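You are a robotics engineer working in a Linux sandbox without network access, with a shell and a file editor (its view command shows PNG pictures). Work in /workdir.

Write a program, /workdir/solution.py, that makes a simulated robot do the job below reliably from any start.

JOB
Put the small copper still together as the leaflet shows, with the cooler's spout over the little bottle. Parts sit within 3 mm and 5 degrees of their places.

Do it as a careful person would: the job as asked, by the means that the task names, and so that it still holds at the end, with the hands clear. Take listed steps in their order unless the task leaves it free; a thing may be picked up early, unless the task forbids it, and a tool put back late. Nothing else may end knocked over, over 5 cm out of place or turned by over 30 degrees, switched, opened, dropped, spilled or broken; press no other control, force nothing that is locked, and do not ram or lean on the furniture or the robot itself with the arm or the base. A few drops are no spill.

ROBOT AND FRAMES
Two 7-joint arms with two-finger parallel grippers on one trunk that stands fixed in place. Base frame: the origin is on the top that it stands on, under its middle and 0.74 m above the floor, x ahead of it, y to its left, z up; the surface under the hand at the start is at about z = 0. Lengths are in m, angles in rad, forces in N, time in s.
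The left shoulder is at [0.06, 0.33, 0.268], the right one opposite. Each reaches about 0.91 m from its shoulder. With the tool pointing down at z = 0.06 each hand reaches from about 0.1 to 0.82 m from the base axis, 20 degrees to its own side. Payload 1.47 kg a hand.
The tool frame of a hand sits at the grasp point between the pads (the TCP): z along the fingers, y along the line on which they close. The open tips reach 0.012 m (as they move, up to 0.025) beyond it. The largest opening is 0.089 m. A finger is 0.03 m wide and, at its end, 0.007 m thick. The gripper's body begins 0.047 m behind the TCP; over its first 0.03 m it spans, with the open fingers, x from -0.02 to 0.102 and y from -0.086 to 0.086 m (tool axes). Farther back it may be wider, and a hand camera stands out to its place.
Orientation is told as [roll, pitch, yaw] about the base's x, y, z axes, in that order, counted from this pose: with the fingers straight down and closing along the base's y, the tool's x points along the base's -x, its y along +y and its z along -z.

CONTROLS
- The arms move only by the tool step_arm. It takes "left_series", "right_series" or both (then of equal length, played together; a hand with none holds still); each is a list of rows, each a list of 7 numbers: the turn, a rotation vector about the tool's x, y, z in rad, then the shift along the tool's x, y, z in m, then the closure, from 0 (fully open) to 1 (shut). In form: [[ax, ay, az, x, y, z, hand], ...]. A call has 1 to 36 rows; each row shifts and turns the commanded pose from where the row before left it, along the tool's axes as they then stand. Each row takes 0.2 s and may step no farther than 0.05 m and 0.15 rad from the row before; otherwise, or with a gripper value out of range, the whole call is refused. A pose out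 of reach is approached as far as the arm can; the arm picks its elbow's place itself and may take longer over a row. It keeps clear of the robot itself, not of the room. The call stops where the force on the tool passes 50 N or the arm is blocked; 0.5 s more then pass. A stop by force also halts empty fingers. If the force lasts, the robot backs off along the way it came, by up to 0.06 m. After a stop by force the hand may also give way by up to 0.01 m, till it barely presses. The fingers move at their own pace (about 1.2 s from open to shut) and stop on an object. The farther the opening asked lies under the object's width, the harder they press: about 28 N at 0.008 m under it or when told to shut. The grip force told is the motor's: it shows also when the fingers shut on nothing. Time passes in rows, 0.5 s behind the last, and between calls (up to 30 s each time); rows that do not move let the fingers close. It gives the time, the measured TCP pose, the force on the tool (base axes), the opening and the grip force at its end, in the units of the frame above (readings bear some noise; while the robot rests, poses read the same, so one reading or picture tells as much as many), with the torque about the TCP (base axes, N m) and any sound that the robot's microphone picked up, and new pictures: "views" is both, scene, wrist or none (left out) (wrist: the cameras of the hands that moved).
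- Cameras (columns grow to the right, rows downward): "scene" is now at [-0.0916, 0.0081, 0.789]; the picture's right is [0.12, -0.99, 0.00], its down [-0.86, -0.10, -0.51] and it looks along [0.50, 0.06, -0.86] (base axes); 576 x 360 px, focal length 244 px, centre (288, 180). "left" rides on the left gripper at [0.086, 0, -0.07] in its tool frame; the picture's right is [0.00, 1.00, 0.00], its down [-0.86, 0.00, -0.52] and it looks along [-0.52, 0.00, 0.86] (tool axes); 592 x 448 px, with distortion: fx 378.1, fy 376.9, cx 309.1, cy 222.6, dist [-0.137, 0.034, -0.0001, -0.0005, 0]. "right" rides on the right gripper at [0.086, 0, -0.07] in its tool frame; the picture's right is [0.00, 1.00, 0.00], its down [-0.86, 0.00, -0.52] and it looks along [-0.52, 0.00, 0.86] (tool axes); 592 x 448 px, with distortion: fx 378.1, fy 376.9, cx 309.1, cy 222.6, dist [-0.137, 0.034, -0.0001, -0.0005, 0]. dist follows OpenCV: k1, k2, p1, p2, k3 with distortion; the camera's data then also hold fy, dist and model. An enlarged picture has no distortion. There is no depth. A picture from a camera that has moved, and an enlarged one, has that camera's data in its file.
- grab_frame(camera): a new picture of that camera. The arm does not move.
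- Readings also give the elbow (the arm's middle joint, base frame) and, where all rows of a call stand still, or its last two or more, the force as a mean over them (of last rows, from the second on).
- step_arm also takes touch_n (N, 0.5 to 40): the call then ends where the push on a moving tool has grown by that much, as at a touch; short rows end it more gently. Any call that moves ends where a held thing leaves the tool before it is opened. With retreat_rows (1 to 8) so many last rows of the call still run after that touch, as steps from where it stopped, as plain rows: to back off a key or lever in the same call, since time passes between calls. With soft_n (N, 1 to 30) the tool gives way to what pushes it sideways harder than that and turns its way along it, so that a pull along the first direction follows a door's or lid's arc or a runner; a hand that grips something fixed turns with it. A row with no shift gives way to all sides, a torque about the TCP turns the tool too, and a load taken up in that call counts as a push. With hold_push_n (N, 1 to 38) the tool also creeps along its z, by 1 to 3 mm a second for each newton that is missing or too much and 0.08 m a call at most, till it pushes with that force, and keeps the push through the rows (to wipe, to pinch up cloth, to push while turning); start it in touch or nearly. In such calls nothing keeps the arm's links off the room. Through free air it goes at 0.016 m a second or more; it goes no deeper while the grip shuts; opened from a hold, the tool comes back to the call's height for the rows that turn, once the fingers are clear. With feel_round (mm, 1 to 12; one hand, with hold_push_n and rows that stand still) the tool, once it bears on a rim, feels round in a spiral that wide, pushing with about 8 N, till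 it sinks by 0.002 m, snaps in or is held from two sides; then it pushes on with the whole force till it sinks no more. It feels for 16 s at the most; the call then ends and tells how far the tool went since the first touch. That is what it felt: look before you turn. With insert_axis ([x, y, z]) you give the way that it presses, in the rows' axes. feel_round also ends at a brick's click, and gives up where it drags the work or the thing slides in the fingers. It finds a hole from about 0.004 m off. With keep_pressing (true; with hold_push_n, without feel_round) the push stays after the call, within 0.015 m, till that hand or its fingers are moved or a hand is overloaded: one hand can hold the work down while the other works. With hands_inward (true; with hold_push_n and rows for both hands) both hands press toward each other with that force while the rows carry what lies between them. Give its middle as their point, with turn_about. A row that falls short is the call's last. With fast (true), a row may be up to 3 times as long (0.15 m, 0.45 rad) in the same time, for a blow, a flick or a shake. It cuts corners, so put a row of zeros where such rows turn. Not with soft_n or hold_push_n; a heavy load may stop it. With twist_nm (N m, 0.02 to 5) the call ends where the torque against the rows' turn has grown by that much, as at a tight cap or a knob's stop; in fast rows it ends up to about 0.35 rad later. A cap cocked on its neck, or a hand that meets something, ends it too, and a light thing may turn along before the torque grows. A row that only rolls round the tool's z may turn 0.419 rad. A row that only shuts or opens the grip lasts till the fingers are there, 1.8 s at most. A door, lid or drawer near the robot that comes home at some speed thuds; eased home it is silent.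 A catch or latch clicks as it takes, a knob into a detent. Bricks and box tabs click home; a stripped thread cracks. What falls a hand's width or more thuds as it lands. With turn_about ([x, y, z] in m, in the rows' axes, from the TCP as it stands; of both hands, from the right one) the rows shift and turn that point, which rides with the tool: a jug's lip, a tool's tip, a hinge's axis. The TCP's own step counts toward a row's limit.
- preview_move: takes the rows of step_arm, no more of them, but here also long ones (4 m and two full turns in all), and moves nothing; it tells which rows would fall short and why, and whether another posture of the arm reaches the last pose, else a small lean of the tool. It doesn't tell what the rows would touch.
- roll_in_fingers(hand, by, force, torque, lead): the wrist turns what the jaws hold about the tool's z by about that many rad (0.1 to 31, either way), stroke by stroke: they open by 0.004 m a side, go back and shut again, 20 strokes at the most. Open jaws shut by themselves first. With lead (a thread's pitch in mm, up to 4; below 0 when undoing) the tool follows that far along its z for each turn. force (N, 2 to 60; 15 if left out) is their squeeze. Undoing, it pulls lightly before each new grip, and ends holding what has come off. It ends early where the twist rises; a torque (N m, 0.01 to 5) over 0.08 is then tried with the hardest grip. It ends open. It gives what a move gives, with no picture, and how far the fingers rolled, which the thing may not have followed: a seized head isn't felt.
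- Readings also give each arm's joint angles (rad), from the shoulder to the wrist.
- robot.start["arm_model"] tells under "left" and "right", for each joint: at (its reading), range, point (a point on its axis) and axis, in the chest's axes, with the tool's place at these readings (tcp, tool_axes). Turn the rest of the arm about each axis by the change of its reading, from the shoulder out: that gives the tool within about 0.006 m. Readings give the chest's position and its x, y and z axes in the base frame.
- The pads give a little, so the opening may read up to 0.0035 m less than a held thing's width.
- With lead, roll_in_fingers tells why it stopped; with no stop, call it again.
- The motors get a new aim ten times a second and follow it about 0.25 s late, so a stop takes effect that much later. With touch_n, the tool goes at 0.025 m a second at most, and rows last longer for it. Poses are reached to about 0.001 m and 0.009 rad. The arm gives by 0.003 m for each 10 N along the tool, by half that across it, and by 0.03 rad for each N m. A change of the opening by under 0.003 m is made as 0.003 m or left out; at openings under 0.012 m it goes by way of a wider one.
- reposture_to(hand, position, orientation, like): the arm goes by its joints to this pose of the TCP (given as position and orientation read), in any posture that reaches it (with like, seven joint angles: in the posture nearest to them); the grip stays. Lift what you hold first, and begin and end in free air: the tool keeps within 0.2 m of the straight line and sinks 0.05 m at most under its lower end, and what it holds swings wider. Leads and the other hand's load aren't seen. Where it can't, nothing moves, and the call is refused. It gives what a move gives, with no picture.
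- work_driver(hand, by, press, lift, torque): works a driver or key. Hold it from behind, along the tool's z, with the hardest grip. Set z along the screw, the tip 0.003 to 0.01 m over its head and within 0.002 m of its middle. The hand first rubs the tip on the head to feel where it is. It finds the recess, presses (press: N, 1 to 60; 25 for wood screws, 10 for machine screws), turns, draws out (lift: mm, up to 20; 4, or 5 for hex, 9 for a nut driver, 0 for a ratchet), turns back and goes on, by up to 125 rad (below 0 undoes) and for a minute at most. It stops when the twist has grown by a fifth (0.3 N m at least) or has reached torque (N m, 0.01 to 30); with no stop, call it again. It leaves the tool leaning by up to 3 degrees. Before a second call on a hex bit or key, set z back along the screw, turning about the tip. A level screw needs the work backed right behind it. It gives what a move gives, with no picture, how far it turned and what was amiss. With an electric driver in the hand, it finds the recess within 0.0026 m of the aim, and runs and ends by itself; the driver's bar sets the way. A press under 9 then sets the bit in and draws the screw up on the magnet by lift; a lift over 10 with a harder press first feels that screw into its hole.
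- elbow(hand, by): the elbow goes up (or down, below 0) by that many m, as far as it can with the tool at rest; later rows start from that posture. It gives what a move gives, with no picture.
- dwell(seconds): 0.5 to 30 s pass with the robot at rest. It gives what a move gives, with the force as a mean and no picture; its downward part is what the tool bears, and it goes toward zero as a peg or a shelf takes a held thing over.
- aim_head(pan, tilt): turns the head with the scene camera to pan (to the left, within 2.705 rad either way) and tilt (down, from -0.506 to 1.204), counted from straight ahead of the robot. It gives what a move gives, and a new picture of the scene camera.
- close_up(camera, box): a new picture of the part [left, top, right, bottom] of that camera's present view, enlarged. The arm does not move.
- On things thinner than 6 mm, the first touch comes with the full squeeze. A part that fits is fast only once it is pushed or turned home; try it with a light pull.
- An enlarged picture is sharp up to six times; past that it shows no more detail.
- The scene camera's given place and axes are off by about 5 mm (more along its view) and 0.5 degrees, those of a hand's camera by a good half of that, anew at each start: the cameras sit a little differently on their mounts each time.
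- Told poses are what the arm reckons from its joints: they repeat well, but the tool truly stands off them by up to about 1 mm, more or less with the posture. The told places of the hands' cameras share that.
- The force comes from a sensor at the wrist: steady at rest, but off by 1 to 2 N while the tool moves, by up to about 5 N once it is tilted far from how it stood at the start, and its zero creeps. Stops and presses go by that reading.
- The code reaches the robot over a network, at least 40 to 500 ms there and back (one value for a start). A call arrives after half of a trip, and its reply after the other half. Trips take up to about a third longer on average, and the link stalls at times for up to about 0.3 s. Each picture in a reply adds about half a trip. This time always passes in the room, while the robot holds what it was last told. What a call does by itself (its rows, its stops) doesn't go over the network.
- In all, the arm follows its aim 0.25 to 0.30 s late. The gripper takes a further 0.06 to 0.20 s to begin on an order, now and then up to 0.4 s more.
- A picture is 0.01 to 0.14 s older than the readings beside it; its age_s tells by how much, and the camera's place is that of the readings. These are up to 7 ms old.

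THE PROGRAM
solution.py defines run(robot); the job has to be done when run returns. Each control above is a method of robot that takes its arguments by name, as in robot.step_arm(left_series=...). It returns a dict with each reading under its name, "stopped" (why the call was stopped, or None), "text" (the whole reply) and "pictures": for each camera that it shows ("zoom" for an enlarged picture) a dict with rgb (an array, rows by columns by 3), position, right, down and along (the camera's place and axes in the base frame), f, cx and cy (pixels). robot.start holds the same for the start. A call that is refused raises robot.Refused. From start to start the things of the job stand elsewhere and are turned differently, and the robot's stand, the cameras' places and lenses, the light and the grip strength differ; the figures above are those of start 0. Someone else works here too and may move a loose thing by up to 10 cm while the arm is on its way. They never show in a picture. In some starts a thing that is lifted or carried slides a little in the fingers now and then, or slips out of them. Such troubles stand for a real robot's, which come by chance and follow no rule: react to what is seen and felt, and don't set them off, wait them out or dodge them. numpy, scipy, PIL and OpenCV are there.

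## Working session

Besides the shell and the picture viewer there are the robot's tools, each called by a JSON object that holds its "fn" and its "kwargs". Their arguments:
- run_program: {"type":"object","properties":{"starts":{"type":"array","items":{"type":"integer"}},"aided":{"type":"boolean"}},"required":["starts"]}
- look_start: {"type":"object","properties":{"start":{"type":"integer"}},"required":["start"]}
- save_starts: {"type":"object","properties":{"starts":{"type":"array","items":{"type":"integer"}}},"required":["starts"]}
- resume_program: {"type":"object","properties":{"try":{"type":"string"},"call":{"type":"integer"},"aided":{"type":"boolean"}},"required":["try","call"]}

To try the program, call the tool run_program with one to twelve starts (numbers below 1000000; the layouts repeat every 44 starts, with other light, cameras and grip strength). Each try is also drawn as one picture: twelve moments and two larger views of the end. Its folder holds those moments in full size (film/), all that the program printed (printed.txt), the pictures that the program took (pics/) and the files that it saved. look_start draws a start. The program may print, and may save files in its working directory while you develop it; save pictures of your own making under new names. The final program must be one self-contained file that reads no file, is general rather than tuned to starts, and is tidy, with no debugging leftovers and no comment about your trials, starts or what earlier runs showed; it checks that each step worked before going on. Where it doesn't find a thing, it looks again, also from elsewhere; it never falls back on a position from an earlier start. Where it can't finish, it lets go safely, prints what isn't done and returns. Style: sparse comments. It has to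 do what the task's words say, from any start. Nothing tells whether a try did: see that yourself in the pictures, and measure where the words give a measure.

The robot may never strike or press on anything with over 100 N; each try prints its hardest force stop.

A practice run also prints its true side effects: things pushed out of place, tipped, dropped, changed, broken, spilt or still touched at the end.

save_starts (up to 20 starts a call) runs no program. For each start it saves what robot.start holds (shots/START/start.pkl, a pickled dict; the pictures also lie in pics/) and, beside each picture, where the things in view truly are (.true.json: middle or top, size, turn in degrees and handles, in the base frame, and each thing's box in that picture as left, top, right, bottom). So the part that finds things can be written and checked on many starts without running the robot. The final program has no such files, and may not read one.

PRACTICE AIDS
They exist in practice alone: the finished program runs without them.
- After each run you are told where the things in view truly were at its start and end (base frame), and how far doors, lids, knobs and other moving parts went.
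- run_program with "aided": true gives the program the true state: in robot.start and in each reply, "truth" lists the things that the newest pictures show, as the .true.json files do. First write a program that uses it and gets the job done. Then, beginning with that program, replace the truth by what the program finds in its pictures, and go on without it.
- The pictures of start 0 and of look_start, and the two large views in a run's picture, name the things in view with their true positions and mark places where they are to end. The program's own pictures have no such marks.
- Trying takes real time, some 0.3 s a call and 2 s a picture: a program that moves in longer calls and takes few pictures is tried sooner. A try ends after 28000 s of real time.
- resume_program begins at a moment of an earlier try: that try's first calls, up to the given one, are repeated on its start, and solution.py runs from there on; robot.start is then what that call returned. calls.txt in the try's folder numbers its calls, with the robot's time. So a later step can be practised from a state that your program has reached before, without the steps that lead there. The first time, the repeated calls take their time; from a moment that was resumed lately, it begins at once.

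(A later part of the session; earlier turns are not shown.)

```bash
cd /workdir; cat src/c_*.py src/d_*.py
```

```text
# ---------------------------------------------------------------- pictures and edge fitting

PAINTS = "cbkuvw"
GAMMA = 2.2
LINEAR = ((np.arange(256, dtype=np.float32) + 10) / 255) ** GAMMA


class View:
    """An undistorted picture, with the camera's pose and the things known to stand in front of it."""

    def __init__(self, camera, picture, mount, masks=()):
        self.camera, self.picture, self.mount, self.masks = camera, picture, mount, list(masks)
        self.rgb = np.asarray(picture["rgb"], np.uint8)
        self.told = frame(picture["position"], Rotation.from_matrix(
            np.array([picture["right"], picture["down"], picture["along"]]).T).as_matrix())
        self.f, self.centre = picture["f"], np.array([picture["cx"], picture["cy"]]) - 0.5
        self.size = np.array(self.rgb.shape[1::-1])
        self.cache = {}

    @property
    def pose(self):
        return self.told @ self.mount[self.camera]

    @property
    def eye(self):
        return self.pose[:3, 3]

    def remounted(self, mount):
        view = copy(self)
        view.mount = mount
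        return view

    def masked(self, *things):
        return View(self.camera, self.picture, self.mount, self.masks + list(things))

    def pixels(self, local):
        return self.centre + self.f * local[..., :2] / np.maximum(local[..., 2:], 1e-3)

    def project(self, points):
        return self.pixels(apply(inverse(self.pose), points))

    def contains(self, pixels, margin=0):
        return np.all((pixels >= margin) & (pixels <= self.size - 1 - margin), -1)

    def on_plane(self, pixels, height):
        rays = np.concatenate([(pixels - self.centre) / self.f, np.ones_like(pixels[..., :1])], -1)
        rays = rays @ self.pose[:3, :3].T
        return self.eye + rays * (height - self.eye[2]) / np.minimum(rays[..., 2:], -1e-3)

    def smooth(self, sigma):
        return cv2.GaussianBlur(self.rgb.astype(np.float32), (0, 0), sigma)

    def linear(self, sigma):
        """The smoothed picture in linear light, where bright things don't look larger than they are."""
        return cv2.GaussianBlur(LINEAR[self.rgb], (0, 0), sigma)

    @cached_property
    def clear(self):
        """1 where the picture shows the table or things on it, 0 where a mask covers them."""
        mask = np.ones(self.rgb.shape[:2], np.uint8)
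        for shape, pose in self.masks:
            for solid in shape.solids:
                balls = Shape(solid).balls
                local = apply(inverse(self.pose) @ pose, balls[:, :3])
                front = local[:, 2] > balls[:, 3] + 0.01
                pixels, radii = self.pixels(local[front]), 2 + 1.2 * self.f * balls[front, 3] / local[front, 2]
                for pixel, radius in zip(pixels, radii):
                    cv2.circle(mask, pixel.astype(int), int(radius), 0, -1)
                if front.any() and not isinstance(solid, Balls):
                    cv2.fillConvexPoly(mask, cv2.convexHull(pixels.astype(np.int32)), 0)
        return mask

    def paints(self):
        """How much each pixel looks like each paint, judged against the wood around it."""
        spots = self.on_plane(lattice(np.arange(0, self.size[0], 4), np.arange(0, self.size[1], 4)), 0)
        table = np.all(np.abs(spots[..., :2] - (0.3, 0.05)) < (0.3, 0.55), -1).T & (self.clear[::4, ::4] > 0)
        wood = np.median(self.rgb[::4, ::4][table | (table.mean() < 0.05)], axis=0).astype(np.float32)
        red, light, blue = np.moveaxis(np.log((self.smooth(0.7) + 8) / (wood + 8)), -1, 0)
        red, blue = red - light, blue - light
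        warm = red + 0.25 * light
        copper = ramp(warm, 0.1, 0.25)
        lavender = ramp(blue, 0.35, 0.65) * ramp(red, -0.3, -0.1) * ramp(-light, 0, 0.5)
        return dict(c=copper, v=lavender, u=ramp(blue - red, 0.95, 1.15),
                    b=ramp(0.3 * light - blue, 0.1, 0.3) * ramp(-warm, -0.35, -0.2),
                    k=ramp(-light, 0.6, 1.1) * (1 - copper), p=ramp(blue - red, 0.35, 0.55) * ramp(light, -0.1, 0.2))

    def slopes(self):
        """Edge strength of each pixel, for edges that run in each of eight directions."""
        image = self.smooth(0.9)
        dx, dy = (cv2.Sobel(image, -1, *order, ksize=1) for order in ((1, 0), (0, 1)))
        across = np.array([np.linalg.norm(dy * np.cos(a) - dx * np.sin(a), axis=-1)
                           for a in np.arange(8, dtype=np.float32) * np.pi / 8])
        strength = np.maximum(across - 1.5 * np.roll(across, 4, 0), 0) / (4 + 0.06 * np.linalg.norm(image, axis=-1))
        return strength ** 2 / (strength ** 2 + 1)

    def layers(self, blur):
        """Edge and paint maps in one stack, with edges widened by blur pixels and an empty border."""
        if not self.cache:
            paints = self.paints()
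            maps = [*self.slopes(), *(paints[c] for c in PAINTS[:-1]), np.ones_like(self.clear)]
            self.cache[0] = np.array([255 * layer for layer in maps]).astype(np.uint8)
        if blur not in self.cache:
            stack = self.cache[0].copy()
            kernel = cv2.getStructuringElement(cv2.MORPH_ELLIPSE, (2 * (blur // 2) + 1,) * 2)
            stack[:8] = [cv2.GaussianBlur(cv2.dilate(slope, kernel), (0, 0), 0.5 * blur) for slope in stack[:8]]
            self.cache[blur] = np.pad(stack * self.clear, ((0, 0), (1, 1), (1, 1)))
        return self.cache[blur]

    def hidden(self, points, others=()):
        out = np.zeros(len(points), bool)
        for shape, pose in self.masks + list(others):
            back = inverse(pose)
            out |= shape.blocks(apply(back, points), apply(back, self.eye))
        return out


def nudge(x):
    return frame(x[:3], rot(x[3:6]))


def visible_edges(view, shape, pose, others, count):
    """Points on a shape's edges that a view shows, with their tangents, in the shape's frame."""
    eye = apply(inverse(pose), view.eye)
    points, tangents, outward = shape.edges(eye, min(shape.radius, 0.15) * 12 / count)
    keep = view.contains(view.project(apply(pose, points)), 4)
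    points, tangents, lifted = points[keep], tangents[keep], (points + 0.7 * MM * outward)[keep]
    keep = ~shape.blocks(lifted, eye)
    keep[keep] = ~view.hidden(apply(pose, lifted[keep]), others)
    return points[keep], tangents[keep]


def edge_profiles(view, pixels, normals, step, half):
    """How strongly the colour changes across each edge point, at 2 * half + 1 offsets along its normal."""
    offsets = np.arange(-half - 1, half + 2) * step
    image = view.linear(0.7 if step < 1.5 else 1.2 if step < 3 else 2.0)
    line = pixels[:, None] + offsets[:, None] * normals[:, None]
    strips = []
    for side in (-1.5, 0, 1.5):
        at = (line + side * step * normals[:, None, ::-1] * [1, -1]).astype(np.float32)
        strips.append(cv2.remap(image, at[..., 0], at[..., 1], cv2.INTER_LINEAR, borderMode=cv2.BORDER_REPLICATE))
    mean = np.mean(strips, axis=0)
    across = np.linalg.norm(mean[:, 2:] - mean[:, :-2], axis=-1)
    lengthwise = np.linalg.norm(strips[2] - strips[0], axis=-1)[:, 1:-1]
    level = cv2.blur(np.linalg.norm(mean[:, 1:-1], axis=-1), (2 * int(6 / step) + 1, 1))
    return np.maximum(across - 0.5 * lengthwise, 0) / (level * (0.11 + 0.028 * level ** (-1 / GAMMA)))


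def align(sights, spread, reaches, prior=None, start=None, count=300):
    """Adjusts parameters until modelled edges lie on edges in the pictures.

    sights(x) lists (view, shape, pose, other things in the way) for parameters x. spread is how far each may be off,
    reaches how far (m) each round searches, and prior pulls them to zero. Returns x and the share of edges found
    in each sight.
    """
    spread = np.asarray(spread, float)
    x = np.zeros(len(spread)) if start is None else np.array(start, float)
    pull = 1 / np.asarray(10 * spread if prior is None else prior, float)
    random = np.random.default_rng(0)
    half, support = 12, np.zeros(len(sights(x)))
    for reach in reaches:
        trials = [sights(x + 0.02 * d) for d in np.diag(spread)]
        jacobians, profiles, steps, owners = [], [], [], []
        for i, (view, shape, pose, others) in enumerate(sights(x)):
            points, tangents = visible_edges(view, shape, pose, others, count)
            if len(points) < 5:
                continue
            world = apply(pose, points)
            pixels = view.project(world)
            normals = unit(view.project(apply(pose, points + 1e-4 * tangents)) - pixels)[:, ::-1] * [1, -1]
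            step = max(0.5, reach * view.f / np.linalg.norm(world - view.eye, axis=-1).mean() / half)
            moved = [trial[i][0].project(apply(trial[i][2], points)) - pixels for trial in trials]
            jacobians.append(np.sum(np.array(moved) * normals, -1).T / (0.02 * spread) / step)
            profiles.append(edge_profiles(view, pixels, normals, step, half))
            steps.append(np.full(len(points), step))
            owners.append(np.full(len(points), i))
        if sum(map(len, steps)) < 20:
            return x, 0 * support
        jacobian, profile, step, owner = map(np.concatenate, (jacobians, profiles, steps, owners))
        padded = np.pad(profile, ((0, 0), (1, 1)), constant_values=np.inf)
        before, after = padded[:, :-2], padded[:, 2:]
        peak = (profile > before) & (profile >= after)
        strength = np.where(peak, profile ** 2 / (profile ** 2 + 1), 0)
        with np.errstate(invalid="ignore", divide="ignore"):
            vertex = (after - before) / (4 * profile - 2 * before - 2 * after)
        place = np.arange(-half, half + 1) + np.where(peak, vertex, 0)
        change = np.zeros(len(x))
        if reach > 1.5 * MM:
            change = consensus(strength, jacobian, spread * reach / reaches[0], x, pull, random)
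        for width in (2.0, 1.5, 1.0, 1.0, 1.0):
            error = place - (jacobian @ change)[:, None]
            weight = strength * np.exp(-0.5 * (error / width) ** 2)
            weight /= weight.sum(1, keepdims=True) + 0.15
            trust = weight.sum(1) * 0.1 / width ** 2
            normal = jacobian.T @ (trust[:, None] * jacobian) + np.diag(pull ** 2)
            change += np.linalg.solve(normal, jacobian.T @ (np.sum(weight * error, 1) * 0.1 / width ** 2)
                                      - pull ** 2 * (x + change))
        x += change
        error = (place - (jacobian @ change)[:, None]) * step[:, None]
        found = np.max(strength * np.exp(-0.5 * (error / 1.2) ** 2), 1)
        support = np.bincount(owner, found, len(support)) / (np.bincount(owner, None, len(support)) + 5)
    return x, support


def consensus(strength, jacobian, spread, x, pull, random):
    """The change of parameters that most edge points agree on, by narrowing random search."""
    half = strength.shape[1] // 2
    chosen = random.permutation(len(strength))[:500]
    strength, jacobian = strength[chosen].astype(np.float32), jacobian[chosen]
    mean, scatter = np.zeros(len(x)), np.diag(spread ** 2)
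    for width in (2.0, 1.6, 1.3, 1.0, 1.0):
        table = np.pad(cv2.GaussianBlur(strength, (9, 1), width), ((0, 0), (1, 1)))
        changes = random.multivariate_normal(mean, scatter, 600, method="cholesky")
        changes[0] = mean
        cells = np.clip(np.rint(changes @ jacobian.T).astype(int) + half + 1, 0, 2 * half + 2)
        score = table[np.arange(len(table)), cells].mean(1) * width - 0.002 * np.sum(((x + changes) * pull) ** 2, 1)
        best = changes[np.argsort(-score)[:25]]
        mean, scatter = best[:6].mean(0), 0.8 * np.atleast_2d(np.cov(best.T)) + 0.1 * scatter
    return mean


def fit_pose(shape, pose, views, spread, reaches, others=(), prior=None, pivot=None):
    """Refines a pose from views. spread (3 shifts, 3 turns) is in the axes of pivot, the shape's middle by default."""
    pivot = frame(apply(pose, shape.middle)) if pivot is None else pivot
    spread = np.asarray(spread, float)
    free = np.diag(spread)[spread > 0] > 0
    within = inverse(pivot) @ pose

    def placed(x):
        return pivot @ nudge(x @ free) @ within

    x, support = align(lambda x: [(view, shape, placed(x), others) for view in views], free @ spread, reaches,
                       None if prior is None else free @ np.asarray(prior, float))
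    return placed(x), support


# ---------------------------------------------------------------- searching for parts

RIM, INSIDE, OUTSIDE = 60, 40, 24
STEP = np.radians(10)


@lru_cache(None)
def template(shape, polar, azimuth):
    """What a shape looks like from one side: edge points with tangents, painted points and points just beside it."""
    toward = np.sin(polar * STEP) * around(azimuth * STEP) + np.cos(polar * STEP) * UP
    eye = shape.middle + 0.4 * toward
    points, tangents, outward = shape.edges(eye, shape.radius / 12)
    keep = ~shape.blocks(points + 0.7 * MM * outward, eye)
    span = np.linspace(-1.2, 1.2, 30) * shape.radius
    rays = unit(shape.middle + lattice(span, span, [0]).reshape(-1, 3) @ swing(UP, toward).T - eye)
    depth, nearest = np.full(len(rays), 0.4 - shape.radius), np.full(len(rays), np.inf)
    passing = np.zeros_like(rays)
    for _ in range(30):
        spots = eye + depth[:, None] * rays
        gap = shape.distance(spots)
        passing[gap < nearest], nearest = spots[gap < nearest], np.minimum(gap, nearest)
        depth += np.clip(gap, 0, 0.02)
    inside = passing[nearest < 0.5 * MM]
    inside = inside[shape.colour(inside) != "w"]
    outside = passing[(nearest > 2.5 * MM) & (nearest < 8 * MM)]

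    def some(rows, count):
        return rows[np.random.default_rng(0).permutation(max(count, len(rows)))[:count] % len(rows)]

    inside = some(inside if len(inside) else points, INSIDE)
    return (np.concatenate([some(points[keep], RIM), inside, some(outside, OUTSIDE)]).astype(np.float32),
            some(tangents[keep], RIM).astype(np.float32), np.array([PAINTS.index(c) for c in shape.colour(inside)]))


def likeness(part, shape, poses, views, blur, others=()):
    """How well each pose of a shape explains the edges and colours in the views, and how much of it they show."""
    total, shown = np.zeros(len(poses)), np.zeros(len(poses))
    for view in views:
        local = inverse(view.pose) @ poses
        near = np.flatnonzero(view.contains(view.pixels(apply(local, shape.middle[None])[:, 0]), -20))
        if not len(near):
            continue
        local = local[near]
        toward = unit(inverse(local)[:, :3, 3] - shape.middle)
        polar, azimuth = np.rint(angle_between(toward, UP) / STEP), np.rint(heading(toward) / STEP)
        if len(shape.solids) == 1:
            local, azimuth = local @ spin(heading(toward)), 0 * azimuth
        keys, index = np.unique(polar + 1j * azimuth, return_inverse=True)
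        points, tangents, paints = (np.array(rows)[index] for rows in
                                    zip(*[template(shape, key.real, key.imag) for key in keys]))
        local = local.astype(np.float32)
        points, tangents = apply(local, points), tangents @ np.swapaxes(local[:, :3, :3], 1, 2)
        flat = points[..., :2] / np.maximum(points[..., 2:], 0.01)
        direction = np.rint(heading(tangents[..., :2] - flat[:, :RIM] * tangents[..., 2:]) * 8 / np.pi).astype(int) % 8
        column, row = (np.clip(flat[..., i] * view.f + (view.centre[i] + 1.5), 0, view.size[i] + 1).astype(int)
                       for i in (0, 1))
        stack = view.layers(blur).reshape(14, -1)
        cells = row * (view.size[0] + 2) + column
        if others:
            cells[view.hidden(apply(view.pose, points.reshape(-1, 3)), others).reshape(cells.shape)] = 0
        rim, inside, outside = np.split(cells, [RIM, RIM + INSIDE], axis=1)
        spill = np.max([stack[8 + PAINTS.index(c)][outside] for c in part.paints], axis=0)
        total[near] += (stack[direction, rim].mean(1) + 0.5 * stack[8 + paints, inside].mean(1)
                        - 0.4 * spill.mean(1)) / 255
        shown[near] += stack[-1][cells].mean(1) / 255
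    return total / (shown + 0.25), shown


def spout_likeness(pose, views):
    spout, values = COOLER.shape.solids[1], []
    for view in views:
        eye = apply(inverse(pose), view.eye)
        points, tangents, _ = spout.edges(eye, 3 * MM)
        pixels = view.project(apply(pose, points))
        keep = view.contains(pixels) & ~COOLER.body.blocks(points, eye)
        direction = np.rint(heading(view.project(apply(pose, points + MM * tangents)) - pixels) * 8 / np.pi)
        column, row = (pixels[keep] + 1.5).astype(int).T
        stack = view.layers(2)
        values.append([stack[direction[keep].astype(int) % 8, row, column].sum(), stack[-1, row, column].sum()])
    found, shown = np.sum(values, axis=0)
    return found / (shown + 255 * 10)


def hints(part, views, count, region):
    """Places on the table where the views show a part's colours."""
    spots = lattice(*[np.arange(a, b, 0.005) for a, b in region.T], [0.02, 0.04, 0.06])
    total, shown = np.zeros(spots.shape[:3]), np.zeros(spots.shape[:3])
    for view in views:
        stack = view.layers(4)
        paint = stack[[8 + PAINTS.index(c) for c in part.hue]].max(0)
        column, row = np.moveaxis(np.clip(view.project(spots) + 1.5, 0, view.size + 1).astype(int), -1, 0)
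        total += paint[row, column] / 255
        shown += stack[-1][row, column] / 255
    size = part.body.radius / 0.005
    share = total / (shown + 0.5)
    heat = (gaussian_filter(share, (0.4 * size,) * 2 + (0,)) - 0.7 * gaussian_filter(share, (size,) * 2 + (0,))).max(-1)
    peaks = np.flatnonzero((heat == maximum_filter(heat, 7)) & (heat > 0.03))
    return spots[:, :, 0].reshape(-1, 3)[peaks[np.argsort(-heat.flat[peaks])[:count]]]


def anneal(rate, poses, shift, turn, settle, random):
    """Climbs from a crowd of poses to the best few that differ. rate(poses, blur) scores them."""
    poses = settle(poses)
    scores, starts = rate(poses, 4), []
    while len(starts) < 4 and scores.max() > -1:
        starts.append(poses[scores.argmax()])
        scores[angle_between(poses[:, :3, 2], starts[-1][:3, 2]) < 0.6] = -1
    best = np.repeat(np.array(starts)[:, None], 4, axis=1)
    for scale, blur in ((1, 4), (0.7, 4), (0.5, 2), (0.35, 2), (0.25, 1), (0.15, 1)):
        crowd = np.tile(best, (1, 20, 1, 1))
        noise = random.normal(size=(2, crowd.size // 16, 3)) * scale * (np.arange(crowd.size // 16) % 80 >= 4)[:, None]
        flat = crowd.reshape(-1, 4, 4)
        flat = settle(frame(flat[:, :3, 3] + noise[0] * shift, rot(noise[1] * turn) @ flat[:, :3, :3]))
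        scores = rate(flat, blur).reshape(len(best), -1)
        order = np.argsort(-scores, axis=1)[:, :4]
        best = np.take_along_axis(flat.reshape(crowd.shape), order[..., None, None], axis=1)
    order = np.argsort(-scores.max(1))
    return best[order, 0], scores.max(1)[order]


def rested(shape, poses, ground):
    """The poses lowered or raised until the shape rests on the ground, a function of position."""
    points = apply(poses, shape.balls[:, :3])
    return shifted(poses, np.outer(np.max(ground(points) - points[..., 2] + shape.balls[:, 3], axis=1), UP))


def search_near(part, spot, views, ground, random):
    """The best poses of a part that rests near a spot, with their scores."""
    shape = part.shape if part is PIPE else part.body
    count = 2400
    if part is PIPE:
        axes = rot(np.outer(random.uniform(0, 7, count), UP)) @ rot([0, np.pi / 2, 0]) @ rot(
            np.outer(random.choice([-1.5, 1.5], count), UP))
    else:
        lean = random.choice([0, 0, 0.4, 0.4, 1.57, 1.57, 1.57, 2, 2, 3], count) + random.normal(0, 0.08, count)
        axes = rot(lean[:, None] * around(random.uniform(0, 7, count)))
    centred = frame(-shape.middle)
    scatter = random.normal(size=(count, 3)) * (0.6 if part is PIPE else 0.17) * shape.radius

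    def rate(poses, blur):
        return likeness(part, shape, poses @ centred, views, blur)[0]

    def settle(poses):
        return rested(shape, poses @ centred, ground) @ inverse(centred)

    poses, scores = anneal(rate, frame(spot + scatter, axes), 3 * MM, 0.15, settle, random)
    return poses @ centred, scores


def search_about(part, pose, views, random):
    """The best poses of a part near one that it had, on whatever it may rest, with their scores."""
    centred = frame(-part.shape.middle)
    noise = random.normal(size=(2, 1500, 3)) * random.uniform(0, 1, (1500, 1))
    crowd = frame(apply(pose, part.shape.middle) + 0.012 * noise[0], rot(0.3 * noise[1]) @ pose[:3, :3])
    poses, scores = anneal(lambda poses, blur: likeness(part, part.shape, poses @ centred, views, blur)[0],
                           crowd, 3 * MM, 0.1, lambda poses: poses, random)
    return poses @ centred, scores
```

```bash
cd /workdir; cat src/g_*.py
```

```text
# ---------------------------------------------------------------- what is where

def carried(poses, balls):
    centres = apply(poses, balls[:, :3])
    return np.concatenate([centres, np.broadcast_to(balls[:, 3:], centres.shape[:-1] + (1,))], -1)


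def clearance(balls, things, cap=0.03):
    """The least gap between each set of balls and the things, up to a cap."""
    gaps = np.full(balls.shape[:-1], cap)
    if not gaps.size:
        return np.zeros(balls.shape[:-2])
    centres, radii = balls[..., :3], balls[..., 3]
    box = lattice(*np.array([centres.reshape(-1, 3).min(0), centres.reshape(-1, 3).max(0)]).T).reshape(-1, 3)
    for shape, pose in things:
        back, reach = inverse(pose), cap + radii.max()
        corners = apply(back, box)
        solids = [s for s in shape.solids if np.all(corners.min(0) < s.bounds[1] + reach)
                  and np.all(corners.max(0) > s.bounds[0] - reach)]
        local = apply(back, centres) if solids else None
        for solid in solids:
            beyond = np.maximum(solid.bounds[0] - local, local - solid.bounds[1])
            near = np.maximum(np.maximum(beyond[..., 0], beyond[..., 1]), beyond[..., 2]) - radii < gaps
            gaps[near] = np.minimum(gaps[near], solid.distance(local[near]) - radii[near])
    return gaps.min(-1)


def best_placing(view, probes, xs, ys, yaws):
    """The pose on the table at which the probes (points, map, weight) collect the most, and how much."""
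    spots, best = lattice(xs, ys, [0]).reshape(-1, 3), (None, -np.inf)
    for yaw in yaws:
        poses, score = shifted(spin(yaw), spots), 0
        for points, values, weight in probes:
            pixels = np.clip(view.project(apply(poses, points)) + 1.5, 0, view.size + 1).astype(int)
            score += weight * np.pad(values * view.clear, 1)[pixels[..., 1], pixels[..., 0]].mean(1)
        if score.max() > best[1]:
            best = poses[score.argmax()], score.max()
    return best


class World:
    def __init__(self):
        self.board = self.stand = self.leaflet = None
        self.poses, self.last_seen = {}, {}
        self.random = np.random.default_rng(0)

    def things(self, without=None):
        found = list(ROBOT)
        if self.board is not None:
            found += [(STAND, self.stand)] + [(shape, self.board) for shape in (FURNITURE, BOARD, HOLDER)]
        if self.leaflet is not None:
            found += [(LEAFLET_FACE, self.leaflet @ LEAFLET_LEAN), (LEAFLET_BACK, self.leaflet)]
        return found + [(part.shape, pose) for part, pose in self.poses.items() if part is not without]

    def in_front(self, part):
        return [(STAND, self.stand), (HOLDER, self.board)] + [
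            (other.shape, pose) for other, pose in self.poses.items() if other is not part]

    def ground(self, points):
        height = np.zeros(points.shape[:-1])
        for (low, high), pose in ((BOARD.bounds, self.board), (STAND.solids[0].bounds, self.stand)):
            local = apply(inverse(pose), points)[..., :2]
            height[np.all((local > low[:2]) & (local < high[:2]), -1)] = high[2]
        return height

    def seat(self, part):
        return self.stand @ SEATS[part]

    def misfit(self, part):
        """How far a part is from its seat, as a share of what is allowed."""
        if part not in self.poses:
            return np.inf
        pose, seat = self.poses[part], self.seat(part)
        gap = np.linalg.norm(apply(pose, part.shape.middle) - apply(seat, part.shape.middle))
        angle = angle_between(pose[:3, 2], UP) if part.round else apart(pose, seat)[1]
        return max(gap / ALLOWED_GAP, angle / ALLOWED_ANGLE)

    def is_covered(self, part):
        """Whether the next part of the stack sits on this one."""
        return any(below is part and self.misfit(above) < 2 for above, below in BENEATH.items())

    def in_the_way(self, part):
        """The part that must be moved first so that this one can be lifted and lowered onto its seat."""
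        rises = np.outer(np.arange(0.004, 0.06, 0.008), UP)
        swept = carried(np.concatenate([shifted(pose, rises) for pose in (self.poses[part], self.seat(part))]),
                        part.shape.balls)
        for other in reversed(PARTS):
            if other is not part and other in self.poses and (
                    PARTS.index(other) > PARTS.index(part) or self.misfit(other) > 2):
                if clearance(swept, [(other.shape, self.poses[other])]).min() < -1 * MM:
                    return self.in_the_way(other) or other if self.misfit(other) < 2 else other
        return None

    def lose(self, part):
        self.last_seen[part] = self.poses.pop(part)

    def match(self, part, view):
        """How well a distant view bears out a part's pose, taken as perfect if it hardly shows the place."""
        (score,), (shown,) = likeness(part, part.shape, self.poses[part][None], [view], 2, self.in_front(part))
        return score * (shown + 0.25) / shown if shown > 0.4 else 1.0

    def find_stand(self, view):
        plate = lattice(np.linspace(-50, 50, 3), np.linspace(-104, 104, 5), [PLATE_TOP]).reshape(-1, 3) * MM
        border = np.array([(x, y, BOARD_TOP) for x in (-85, -45, 0, 45, 95) for y in (-140, -95, 0, 95, 140)
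                           if abs(x) > 70 or abs(y) > 120]) * MM
        cup, well = (np.array([[*spot, z]]) * MM + 0.018 * around(np.arange(6.0))
                     for spot, z in ((CUP, 128), (FIRE_WELL, PLATE_TOP)))
        light = np.log((view.smooth(2.0).mean(-1) + 8) / (np.median(view.rgb) + 8))
        paints = view.paints()
        probes = [(plate, light, -1), (border, light, 1), (cup, paints["b"], 0.5), (well, paints["k"], 0.3)]
        anew = not (self.poses or self.last_seen)
        yaws = np.arange(0, 2 * np.pi, 0.06) if anew else heading(self.stand[:3, 0]) + np.arange(-1, 1, 0.06)
        pose, _ = best_placing(view, probes, np.arange(0.18, 0.5, 0.008), np.arange(-0.25, 0.3, 0.008), yaws)
        spread, reaches = [6 * MM, 6 * MM, 0, 0, 0, 0.04], [0.016, 0.008, 0.004, 0.002]
        pose, (support,) = max((fit_pose(STAND, pose @ spin(turn), [view], spread, reaches) for turn in (-0.1, 0, 0.1)),
                               key=lambda fit: fit[1][0])
        if support > 0.3:
            self.stand, self.board = pose, pose if anew else self.board
        return support > 0.3

    def stand_is_there(self, view):
        pose, (support,) = fit_pose(STAND, self.stand, [view], [2 * MM, 2 * MM, 0, 0, 0, 0.01], [6 * MM, 3 * MM],
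                                    self.in_front(None)[1:])
        return support > 0.33 and np.all(np.less(apart(pose, self.stand), (2.5 * MM, 0.025)))

    def find_leaflet(self, view):
        def border(inset):
            foot = [(0, y, inset) for y in np.linspace(-0.2, 0.2, 12)]
            sides = [(0, side * (0.21 - inset), z) for side in (-1, 1) for z in np.linspace(0.01, 0.16, 6)]
            return apply(LEAFLET_LEAN, foot + sides)

        white = view.paints()["p"]
        pose, score = best_placing(view, [(border(6 * MM), white, 1), (border(-8 * MM), white, -1)],
                                   np.arange(0.3, 0.7, 0.005), np.arange(-0.5, 0.5, 0.005), np.arange(-0.5, 0.5, 0.025))
        if score > 0.35:
            self.leaflet = pose
        return score > 0.35

    def calibrate(self, views, mount):
        """Fits the stand's pose and the seats of the cameras on their mounts to views from all round."""
        def placed(x):
            stand = self.stand @ frame(x[:3], rot(x[3] * UP))
            return (stand, stand if self.board is self.stand else self.board,
                    {camera: mount[camera] @ nudge(x[4 + 6 * i:]) for i, camera in enumerate(mount)})

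        def sights(x):
            stand, board, mounts = placed(x)
            others = [(STAND, stand), *self.in_front(None)[1:]]
            return [(view.remounted(mounts), shape, pose, others[skip:])
                    for view in views for shape, pose, skip in ((STAND, stand, 1), (BOARD, board, 0))]

        errors = np.concatenate([np.repeat([6 * MM, 0.01] if camera == "scene" else [3 * MM, 0.006], 3)
                                 for camera in mount])
        x, support = align(sights, [6 * MM, 6 * MM, 0.3 * MM, 0.008, *0.66 * errors],
                           [0.022, 0.014, 0.008, 0.004, 0.002, 0.001], [0.05, 0.05, 0.3 * MM, 0.1, *errors])
        good = min(np.median(support[::2]), np.median(support[1::2])) > 0.3
        if good:
            self.stand, self.board, mounts = placed(x)
            mount.update(mounts)
        return good

    def search(self, parts, views):
        """Looks for parts all over the table. The better match gets a place that two parts would claim."""
        views = [view.masked((Shape(STAND.solids[1]), self.stand)) for view in views]
        finds = []
        for part in parts:
            taken = [(other.shape, pose) for other, pose in self.poses.items()]
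            taken += [(other.shape, pose) for score, other, pose in finds if score > 0.8]
            spots = [spot for spot in hints(part, views, 12, TABLE + self.board[:2, 3])
                     if clearance(np.array([[*spot[:2], 0.03, 0]]), taken) > 0.003]
            results = [search_near(part, spot, views, self.ground, self.random) for spot in spots[:7]]
            if part in self.last_seen:
                results += [search_about(part, pose, views, self.random)
                            for pose in (self.last_seen[part], self.seat(part))]
            finds += [(score, part, pose) for result in results for pose, score in zip(*result) if score > 0.62]
        for _, part, pose in sorted(finds, key=lambda find: -find[0]):
            if part not in self.poses and clearance(carried(pose, part.body.balls), self.things()) > -8 * MM:
                if part is DRUM and pose[2, 2] < 0:
                    pose = pose @ frame(2 * part.shape.middle, rot([np.pi, 0, 0]))
                self.poses[part] = self.turn_spout(pose, views) if part is COOLER else pose
                self.refine(part, views, 2 * MM)
                if likeness(part, part.body, self.poses[part][None], views, 2)[0] < 0.62:
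                    del self.poses[part]
        for part in reversed(PARTS):
            if part in parts and part not in self.poses and self.is_covered(part):
                self.poses[part] = self.seat(part)

    def turn_spout(self, pose, views):
        poses = pose @ spin(np.radians(np.arange(0, 360, 4)))
        free = clearance(carried(poses, COOLER.shape.balls), self.things(COOLER)) > -4 * MM
        scores = [spout_likeness(turned, views) for turned in poses]
        return poses[np.argmax(scores + 1.0 * free)]

    def refine(self, part, views, slack):
        """Fits a part's pose to views, from where it is thought to be. Returns how well each then matches."""
        pose, others = self.poses[part], self.in_front(part)
        turn = 0.7 * slack / part.shape.radius
        spread = np.array([slack] * 3 + [turn, turn, 0 if part.round else turn])
        reaches = [3 * slack, 1.5 * slack, 2 * MM, 1 * MM]
        free, support = fit_pose(part.shape, pose, views, spread, reaches, others, 3 * spread,
                                 pose @ frame(part.body.middle))
        self.poses[part], bar = free, support.mean() - 0.06
        spread *= [1, 1, 0, 0, 0, 1]
        for level in (self.levelled(part, free), self.levelled(part, pose)):
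            if level is not None:
                level, backing = fit_pose(part.shape, level, views, spread, reaches[1:], others, 3 * spread)
                if backing.mean() > bar:
                    self.poses[part], support, bar = level, backing, backing.mean()
        return support

    def levelled(self, part, pose):
        """The pose set square on the seat or the ground, if that is about how it stands. Pictures tell depth poorly."""
        seat = self.seat(part)
        floor = seat[2, 3] if apart(pose, seat)[0] < 8 * MM else self.ground(pose[None, :3, 3])[0]
        up = pose[:3, :3] @ seat[2, :3]
        if angle_between(up, UP) < 0.07 and abs(pose[2, 3] - floor) < 6 * MM:
            return frame([*pose[:2, 3], floor], swing(up, UP) @ pose[:3, :3])
        return None

    def gauge(self, part, tool, grasp, view):
        """The grasp as a view shows it, and how well that matches. The pads keep the part's axis between them."""
        pose = tool @ inverse(grasp)
        axis, pads = pose[:3, 2], apply(grasp, 0.012 * UP)
        across = unit(np.cross(axis, np.cross(tool[:3, 1], axis)))
        pivot = frame(pose[:3, 3] + pads[2] * axis, np.column_stack([np.cross(across, axis), across, axis]))
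        fits = []
        for turn, slack in ((0, 2 * MM), *product((0, -0.35, 0.35, -0.7, 0.7), [6 * MM])):
            spread = np.array([slack, 1 * MM, slack, 0.02, 25 * slack, 0 if part.round else 25 * slack])
            start = pivot @ frame(axes=rot([0, turn, 0])) @ inverse(pivot) @ pose
            fitted, (support,) = fit_pose(part.shape, start, [view], spread, [3 * slack, 1.5 * slack, 2 * MM, 1 * MM],
                                          (), spread, pivot)
            fits.append((support - 8 * slack - 0.04 * bool(turn), inverse(fitted) @ tool, support))
        return max(fits, key=lambda fit: fit[0])[1:]

    def sight_seat(self, part, view, lenience):
        """Where to aim a part, from where a view shows the thing that bears it.

        With a lenience under 1 the aim stays nearer to the true seat, so that play doesn't add up along the stack.
        """
        if part is PIPE:
            ends = [apply(self.poses[below], below.body.bounds[1] * UP) * lenience
                    + self.seat(below)[:3, 3] * (1 - lenience) for below in (HEAD, COOLER)]
            return pipe_between(np.array([*ends[0][:2], self.seat(PIPE)[2, 3] - SHORT_LEG]), ends[1])
        shape, pose, nominal = STAND, self.stand, self.stand
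        if part in (BOILER, COLUMN, HEAD):
            below = BENEATH[part]
            shape, pose, nominal = below.shape, self.poses[below], self.seat(below)
        spread = np.array([1.5, 1.5, 0.4, 0, 0, 0]) * MM
        fitted, (support,) = fit_pose(shape, pose, [view], spread, [4 * MM, 2 * MM, 1 * MM],
                                      [thing for thing in self.in_front(part) if thing[0] is not shape], spread)
        top = shape.bounds[1] * UP
        offset = apply(fitted if support > 0.3 else pose, top) - apply(nominal, top)
        return shifted(self.seat(part), offset * [1, 1, 0] * (1 if shape is STAND else lenience))
```

```bash
cd /workdir; cat src/e_*.py src/f_*.py; cat src/i_*.py
```

```text
# ---------------------------------------------------------------- kinematics

class Arm:
    def __init__(self, start, hand):
        model = start["arm_model"][hand]
        chest = frame(start["chest position"], np.array(start["chest axes"]).T)
        self.rest, self.limits = np.array(model["at"]), np.array(model["range"]).T
        self.points, self.axes = apply(chest, model["point"]), unit(model["axis"] @ chest[:3, :3].T)
        self.tool = tool_pose(start, hand)
        self.twists = np.zeros((7, 4, 4))
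        self.twists[:, :3, :3] = np.cross(np.eye(3), self.axes[:, None])
        self.twists[:, :3, 3] = np.cross(self.points, self.axes)
        self.shoulder, _, _, elbow, wrist, _, flange = self.points
        knee = wrist + 0.18 * self.axes[4] * np.sign(self.axes[4] @ (elbow - wrist))
        runs = [(0, self.shoulder - 0.06 * self.axes[1], self.shoulder + 0.06 * self.axes[1], 0.056),
                (2, self.shoulder, elbow, 0.064), (3, elbow, knee, 0.062), (3, knee, wrist, 0.05),
                (4, wrist - 0.06 * self.axes[5], wrist + 0.06 * self.axes[5], 0.045),
                (5, flange - 0.13 * self.tool[:3, 2], flange, 0.045)]
        table = np.array([[link, *centre, radius] for link, a, b, radius in runs for centre in spaced(a, b, 0.045)])
        self.link, self.centres, self.radii = table[:, 0].astype(int), table[:, 1:4], table[:, 4]

    def links(self, joints):
        turn = (joints - self.rest)[..., None, None]
        moves = np.eye(4) + np.sin(turn) * self.twists + (1 - np.cos(turn)) * (self.twists @ self.twists)
        for i in range(1, 7):
            moves[..., i, :, :] = moves[..., i - 1, :, :] @ moves[..., i, :, :]
        return moves

    def balls(self, joints):
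        moves = self.links(joints)[..., self.link, :3, :]
        centres = (moves[..., :3] @ self.centres[..., None])[..., 0] + moves[..., 3]
        return np.concatenate([centres, np.broadcast_to(self.radii[:, None], centres.shape[:-1] + (1,))], -1)

    def solve(self, poses, joints, rounds):
        """Joint angles for a list of tool poses, from a guess, and whether they reach. The last joint isn't limited."""
        joints = np.array(np.broadcast_to(joints, (len(poses), 7)))
        for i in range(rounds + 1):
            moves = self.links(joints)
            tool = moves[:, 6] @ self.tool
            error = np.concatenate([poses[:, :3, 3] - tool[:, :3, 3],
                                    0.3 * rotvec(poses[:, :3, :3] @ np.swapaxes(tool[:, :3, :3], 1, 2))], -1)
            if i == rounds:
                return joints, np.linalg.norm(error, axis=-1) < 3 * MM
            axes = (moves[..., :3, :3] @ self.axes[..., None])[..., 0]
            points = (moves[..., :3, :3] @ self.points[..., None])[..., 0] + moves[..., :3, 3]
            transposed = np.concatenate([np.cross(axes, tool[:, None, :3, 3] - points), 0.3 * axes], -1)
            jacobian = np.swapaxes(transposed, 1, 2)
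            ease = 0.15 * (self.rest - joints)[..., None] * np.array([[0.2], [1], [0.6], [0], [0.3], [0], [0]])
            ease *= i < rounds - 3
            step = ease + transposed @ np.linalg.solve(jacobian @ transposed + 2e-4 * np.eye(6),
                                                       error[..., None] - jacobian @ ease)
            joints += step[..., 0] / np.maximum(np.abs(step).max(1) / 0.35, 1)
            joints[:, :6] = np.clip(joints[:, :6], *self.limits[:, :6])

    def follow(self, path, joints):
        """Joint angles along a path of tool poses, or None if it can't be followed."""
        track = []
        for pose in path:
            (joints,), (reached,) = self.solve(pose[None], joints, 4)
            if not reached:
                return None
            track.append(joints)
        return np.array(track)

    def slack(self, joints):
        return np.minimum(joints - self.limits[0], self.limits[1] - joints).min(-1)


def tool_pose(reading, hand):
    return frame(reading[hand + "_position"],
                 Rotation.from_euler("xyz", reading[hand + "_orientation"]).as_matrix() @ DOWNWARD)


# ---------------------------------------------------------------- the robot

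HANDS = {"left": 1, "right": -1}
CAMERA_IN_TOOL = frame((0.086, 0, -0.07), np.array([[0, 1, 0], [-0.8561, 0, -0.5168], [-0.5168, 0, 0.8561]]).T)


def glide(a, b, roll=0.0, bow=(0, 0, 0), pitch=0.04):
    """Tool poses from a to b, in steps that make a row each. roll adds whole turns, bow bends the line."""
    tilt = rotvec(swing(a[:3, 2], b[:3, 2]))
    roll += rotvec((rot(tilt) @ a[:3, :3]).T @ b[:3, :3])[2]
    line = b[:3, 3] - a[:3, 3]
    pace = np.linalg.norm(line + np.outer([np.pi, -np.pi], bow), axis=1).max()
    count = 1 + int(max(pace / pitch, np.linalg.norm([*tilt, roll]) / 0.135))
    share = np.arange(1, count + 1)[:, None] / count
    return frame(a[:3, 3] + share * line + np.sin(np.pi * share) * bow,
                 rot(share * tilt) @ a[:3, :3] @ rot(share * roll * UP))


def upright_tool(yaw, pitch=0.0):
    return Rotation.from_euler("xyz", [0, pitch, yaw]).as_matrix() @ DOWNWARD


def looking_at(spot, distance, yaw, pitch):
    axes = upright_tool(yaw, pitch)
    return frame(spot - axes @ apply(CAMERA_IN_TOOL, distance * UP), axes)


class Rig:
    def __init__(self, robot):
        self.robot, self.state = robot, dict(robot.start)
        self.arms = {hand: Arm(robot.start, hand) for hand in HANDS}
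        self.closure = dict.fromkeys(HANDS, 0.0)
        self.mount = {camera: np.eye(4) for camera in (*HANDS, "scene")}

    def call(self, control, **arguments):
        reply = getattr(self.robot, control)(**arguments)
        self.state.update(reply)
        return reply

    def tool(self, hand):
        return tool_pose(self.state, hand)

    def joints(self, hand):
        return np.array(self.state[hand + "_joint angles"])

    def width(self, hand):
        return max(0.0, round(self.state[hand + "_grip_width"], 4))

    def force(self, hand):
        return np.array(self.state[hand + "_wrist_force"])

    def arm_shape(self, hand):
        return Shape(Balls(self.arms[hand].balls(self.joints(hand)))), np.eye(4)

    def rows(self, hand, path):
        steps = inverse(np.array([self.tool(hand), *path[:-1]])) @ path
        return np.column_stack([rotvec(steps[:, :3, :3]), steps[:, :3, 3], [self.closure[hand]] * len(path)]).tolist()

    def allows(self, hand, path):
        rows = self.rows(hand, path[np.unique(np.linspace(0, len(path) - 1, 36).astype(int))])
        try:
            return "every row is in reach" in self.robot.preview_move(**{hand + "_series": rows})["text"]
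        except self.robot.Refused:
            return False

    def follow(self, hand, path, **guard):
        """Moves the tool through poses and tells whether it got to the last one."""
        for first in range(0, len(path), 36):
            piece = path[first:first + 36]
            stopped = self.call("step_arm", **{hand + "_series": self.rows(hand, piece)}, **guard)["stopped"]
            gap, angle = apart(self.tool(hand), piece[-1])
            if stopped or gap > 0.012 or angle > 0.06:
                return False
        return True

    def slide(self, hand, goal, pitch=0.04, **guard):
        return self.follow(hand, glide(self.tool(hand), goal, pitch=pitch), **guard)

    def sink(self, hand, start, depth):
        """Lowers the tool gently along the plumb line from a pose, and tells whether it touched something."""
        return not self.follow(hand, glide(start, shifted(start, -depth * UP), pitch=1.5 * MM), touch_n=4)

    def reposture(self, hand, goal):
        self.call("reposture_to", hand=hand, position=goal[:3, 3].tolist(), like=self.arms[hand].rest.tolist(),
                  orientation=Rotation.from_matrix(goal[:3, :3] @ DOWNWARD).as_euler("xyz").tolist())

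    def grip(self, hand, opening):
        self.closure[hand] = float(np.clip(1 - opening / FULL_OPENING, 0, 1))
        self.call("step_arm", **{hand + "_series": [[0.0] * 6 + [self.closure[hand]]]})

    def look(self, camera, zoom=1.0, toward=(0, 0)):
        """A view through a camera, enlarged about a direction given as the slopes right and down from its axis."""
        whole = self.robot.start["pictures"][camera]
        size = np.array(whole["rgb"].shape[1::-1])
        reach = size / (2 * zoom)
        middle = np.clip([whole["cx"], whole["cy"]] + whole["f"] * np.array(toward), reach, size - reach)
        box = np.rint([*middle - reach, *middle + reach]).astype(int).tolist()
        picture = self.call("close_up", camera=camera, box=box)["pictures"]["zoom"]
        masks = [(gripper(self.width(hand), 1), self.tool(hand)) for hand in HANDS]
        masks += [(CAMERA, self.tool(hand)) for hand in HANDS if hand != camera]
        return View(camera, picture, self.mount, masks + [*map(self.arm_shape, HANDS), ROBOT[0]])


# ---------------------------------------------------------------- the job

PARKING = {hand: frame((0.28, 0.55 * side, 0.4), upright_tool(1.5 * side)) for hand, side in HANDS.items()}
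TRIES = 10
SEARCH_ORDER = (BOTTLE, DRUM, BOILER, COLUMN, COOLER, HEAD, BURNER, PIPE)

# Rounds of looks for the left hand, mirrored for the right one: x and y looked at, distance and yaw.
TOURS = ([(0.3, 0.3, 0.52, 1.57), (0.33, 0, 0.46, 3.0), (0.33, 0, 0.46, 1.57), (0.33, 0, 0.46, 0)],
         [(0.46, 0.3, 0.42, 2.8), (0.25, 0.35, 0.42, 0.3), (0.2, 0.08, 0.42, 1.0)],
         [(0.5, 0.08, 0.4, 1.3), (0.3, 0.42, 0.4, 3.6), (0.16, 0.15, 0.4, 0)])


class Stuck(Exception):
    pass


class Job:
    def __init__(self, robot):
        self.rig, self.world = Rig(robot), World()
        self.planner = Planner(self.rig, self.world)
        self.scene = None
        self.tries = dict.fromkeys(PARTS, 0)

    def travel(self, hand, goal, part=None, grasp=None):
        rig = self.rig
        for path, _ in islice(self.planner.routes(hand, rig.tool(hand), rig.joints(hand), goal, rig.width(hand),
                                                  part, grasp), 4):
            if rig.allows(hand, path):
                return rig.follow(hand, path)
        return False

    def park(self, hand):
        rig, goal = self.rig, PARKING[hand]
        if apart(rig.tool(hand), goal)[0] > 0.02 and not self.travel(hand, goal):
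            rig.slide(hand, shifted(rig.tool(hand), max(0.42 - rig.tool(hand)[2, 3], 0.02) * UP), touch_n=8)
            rig.reposture(hand, goal)

    def overview(self):
        for hand in HANDS:
            self.park(hand)
        self.scene = self.rig.look("scene", 244 * 1.8 / self.rig.robot.start["pictures"]["scene"]["f"])
        return self.scene

    def scene_close_up(self, point, zoom):
        local = apply(inverse(self.scene.pose), point)
        return self.rig.look("scene", zoom, local[:2] / local[2])

    def look_from(self, hand, poses):
        views = [self.rig.look(hand) for pose in poses if self.travel(hand, pose)]
        self.park(hand)
        return views

    def tour(self, looks):
        middle, views = self.world.board[1, 3], []
        for hand, side in HANDS.items():
            views += self.look_from(hand, [looking_at([x, side * y + middle * (1 - y / 0.45), 0.01], distance,
                                                      side * yaw, 0.25) for x, y, distance, yaw in looks])
        return views

    def get_bearings(self):
        """Finds the stand and the leaflet, and calibrates the cameras on the way. Returns the views that it took."""
        world = self.world
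        for pan, tilt in ((0, 1.05), (0.15, 0.95), (-0.15, 1.15)):
            self.rig.call("aim_head", pan=pan, tilt=tilt)
            scene = self.overview()
            if world.find_stand(scene):
                world.find_leaflet(scene)
                views = [scene, *self.tour(TOURS[0])]
                if world.calibrate(views, self.rig.mount):
                    world.find_leaflet(scene)
                    return views
        raise Stuck("the stand can't be found")

    def take_stock(self):
        """Checks that things are where they were, and looks for the parts that are not."""
        world, tours = self.world, TOURS
        if world.stand is not None and world.stand_is_there(self.overview()):
            views = [self.scene]
        else:
            seated = [part for part in PARTS if world.misfit(part) < 2]
            views, tours = self.get_bearings(), ((), *TOURS[1:])
            world.poses.update({part: world.seat(part) for part in seated})
        if PIPE not in (*world.poses, *world.last_seen):
            world.poses[PIPE] = world.board @ PIPE_IN_HOLDER
        for part in reversed(PARTS):
            if part in world.poses and not world.is_covered(part) and world.match(part, self.scene) < 0.6:
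                world.lose(part)
        for looks in tours:
            missing = [part for part in SEARCH_ORDER if part not in world.poses]
            if missing:
                views += self.tour(looks)
                world.search(missing, views)

    def holds(self, transfer):
        return abs(self.rig.width(transfer.hand) - transfer.width) < 4 * MM

    def let_go(self, hand, width):
        self.rig.grip(hand, width + GAPE)
        self.rig.slide(hand, backed(self.rig.tool(hand), STANDOFF), touch_n=12)

    def set_down(self, hand):
        """Lowers whatever the fingers hold till it rests."""
        self.rig.grip(hand, 0)
        if self.rig.width(hand) > 2 * MM:
            self.rig.sink(hand, self.rig.tool(hand), self.rig.tool(hand)[2, 3])

    def confirm(self, part, fresh, older=()):
        """Corrects a part's pose from views. If no fresh one shows it about there, it counts as lost."""
        world, before = self.world, self.world.poses[part]
        support = world.refine(part, [*fresh, *older], 2 * MM)
        middle = frame(part.shape.middle)
        gap, angle = apart(before @ middle, world.poses[part] @ middle)
        if support[:len(fresh)].max() > 0.23 and gap < 6 * MM and angle < 0.15:
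            return True
        world.poses[part] = before
        world.lose(part)
        return False

    def take(self, transfer, path):
        rig, part, hand = self.rig, transfer.part, transfer.hand
        rig.grip(hand, transfer.width + GAPE)
        if not (rig.follow(hand, path) and self.confirm(part, [rig.look(hand)], [self.scene])):
            return False
        pick = self.world.poses[part] @ transfer.grasp
        rig.slide(hand, backed(pick, STANDOFF - 0.01))
        if rig.slide(hand, pick, touch_n=5):
            rig.grip(hand, 0)
            if self.holds(transfer):
                return True
        self.let_go(hand, transfer.width)
        return False

    def lower(self, hand, place):
        """Lowers the held part onto its place. Returns how far above that it came to rest, if it did."""
        rig, above = self.rig, shifted(place, 0.019 * UP)
        if rig.slide(hand, above, touch_n=5) and not rig.sink(hand, above, 0.025):
            return np.inf
        return rig.tool(hand)[2, 3] - place[2, 3]

    def regauge(self, transfer):
        """Looks how the part sits in the fingers. Returns the view with the part masked, unless that isn't clear."""
        rig, part, hand = self.rig, transfer.part, transfer.hand
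        if self.holds(transfer):
            view = rig.look(hand)
            grasp, support = self.world.gauge(part, rig.tool(hand), transfer.grasp, view)
            if support > 0.22:
                transfer.grasp = grasp
                return view.masked((part.shape, rig.tool(hand) @ inverse(grasp)))
        return None

    def carry(self, transfer, goal):
        """Takes the held part to just above a pose."""
        rise = self.planner.raised(transfer.hand, transfer.part, goal)
        return self.travel(transfer.hand, shifted(goal @ transfer.grasp, rise), transfer.part, transfer.grasp)

    def seat(self, transfer):
        """Lowers the held part into its seat, with a new look at both before each try."""
        rig, part, hand = self.rig, transfer.part, transfer.hand
        rise = self.planner.raised(hand, part, transfer.goal)
        for lenience in (0.4, 1, 1):
            view = self.regauge(transfer)
            if not view:
                break
            aim = self.world.sight_seat(part, view, lenience)
            place = frame(aim[:3, 3], (transfer.goal if part.round else aim)[:3, :3]) @ transfer.grasp
            if not self.planner.has_room(transfer, place):
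                break
            rig.slide(hand, shifted(place, rise))
            if self.lower(hand, place) < 3 * MM:
                return True
            rig.slide(hand, shifted(place, rise))
        return False

    def deposit(self, transfer, goal):
        """Sets the held part down on the table, from above a pose and as near to that as the hand has room for."""
        rig, hand = self.rig, transfer.hand
        if self.regauge(transfer) and self.planner.has_room(transfer, goal @ transfer.grasp):
            rig.slide(hand, shifted(goal @ transfer.grasp, self.planner.raised(hand, transfer.part, goal)), touch_n=5)
        self.set_down(hand)

    def put(self, transfer):
        """Takes the held part to its goal, or else back, and looks how it stands. Tells whether it got there."""
        rig, world, part, hand = self.rig, self.world, transfer.part, transfer.hand
        origin = world.poses.pop(part)
        rig.slide(hand, shifted(rig.tool(hand), self.planner.raised(hand, part, origin)))
        arrived = self.holds(transfer) and self.carry(transfer, transfer.goal)
        if arrived and apart(transfer.goal, world.seat(part))[0] > 1 * MM:
            self.deposit(transfer, transfer.goal)
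        elif not (arrived and self.seat(transfer)):
            arrived = False
            rig.grip(hand, 0)
            if rig.width(hand) > 2 * MM and self.carry(transfer, origin):
                self.deposit(transfer, origin)
            else:
                self.set_down(hand)
        world.poses[part] = rig.tool(hand) @ inverse(transfer.grasp)
        self.let_go(hand, transfer.width)
        view = rig.look(hand)
        self.park(hand)
        self.confirm(part, [view, self.scene_close_up(apply(world.poses[part], part.shape.middle), 5)])
        return arrived

    def advance(self, part):
        """Makes one transfer toward seating a part. A grasp that didn't work out is avoided next time."""
        plan = part in self.world.poses and self.planner.plan(part)
        if not plan:
            self.tries[part] += 2
            if part in self.world.poses:
                self.world.lose(part)
            return
        transfer, path = plan
        setbacks = self.planner.setbacks[transfer.part]
        setbacks.append((transfer.width, self.world.poses[transfer.part] @ transfer.grasp))
        if self.take(transfer, path) and self.put(transfer):
            setbacks.clear()

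    def inspect(self):
        """Measures the finished still from three sides."""
        middle = apply(self.world.stand, 0.17 * UP)
        views = [self.scene_close_up(middle, 3)]
        for hand, side in HANDS.items():
            views += self.look_from(hand, [looking_at(middle, 0.36, 4.4 * side, -0.15)])
        for part in PARTS[2:]:
            self.world.refine(part, views, 1.5 * MM)

    def undone(self):
        """The parts not in place. One that is nearly too far off and still on top counts as such for a few tries."""
        misfits = [self.world.misfit(part) for part in PARTS]
        return [part for i, part in enumerate(PARTS)
                if misfits[i] > (0.75 if self.tries[part] < 3 and min(misfits[i + 1:] + [np.inf]) > 2 else 1)]

    def assemble(self):
        while True:
            self.take_stock()
            if not self.undone():
                self.inspect()
            if not self.undone():
                return
            part = self.undone()[0]
            self.tries[part] += 1
            if self.tries[part] > TRIES:
                raise Stuck("the %s won't go into place" % part.name)
            try:
                self.advance(part)
            except self.rig.robot.Refused:
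                self.withdraw()

    def withdraw(self):
        """Sets down what the hands hold, and takes them out of the way."""
        for hand in HANDS:
            with suppress(self.rig.robot.Refused):
                if self.rig.closure[hand] == 1:
                    self.set_down(hand)
                    self.let_go(hand, self.rig.width(hand))
                self.park(hand)


def run(robot):
    job = Job(robot)
    try:
        job.assemble()
        print("The still is assembled.")
    except (Stuck, robot.Refused) as reason:
        print("Stopped: %s. Not in place: %s." % (reason, ", ".join(part.name for part in job.undone())))
    finally:
        job.withdraw()
```

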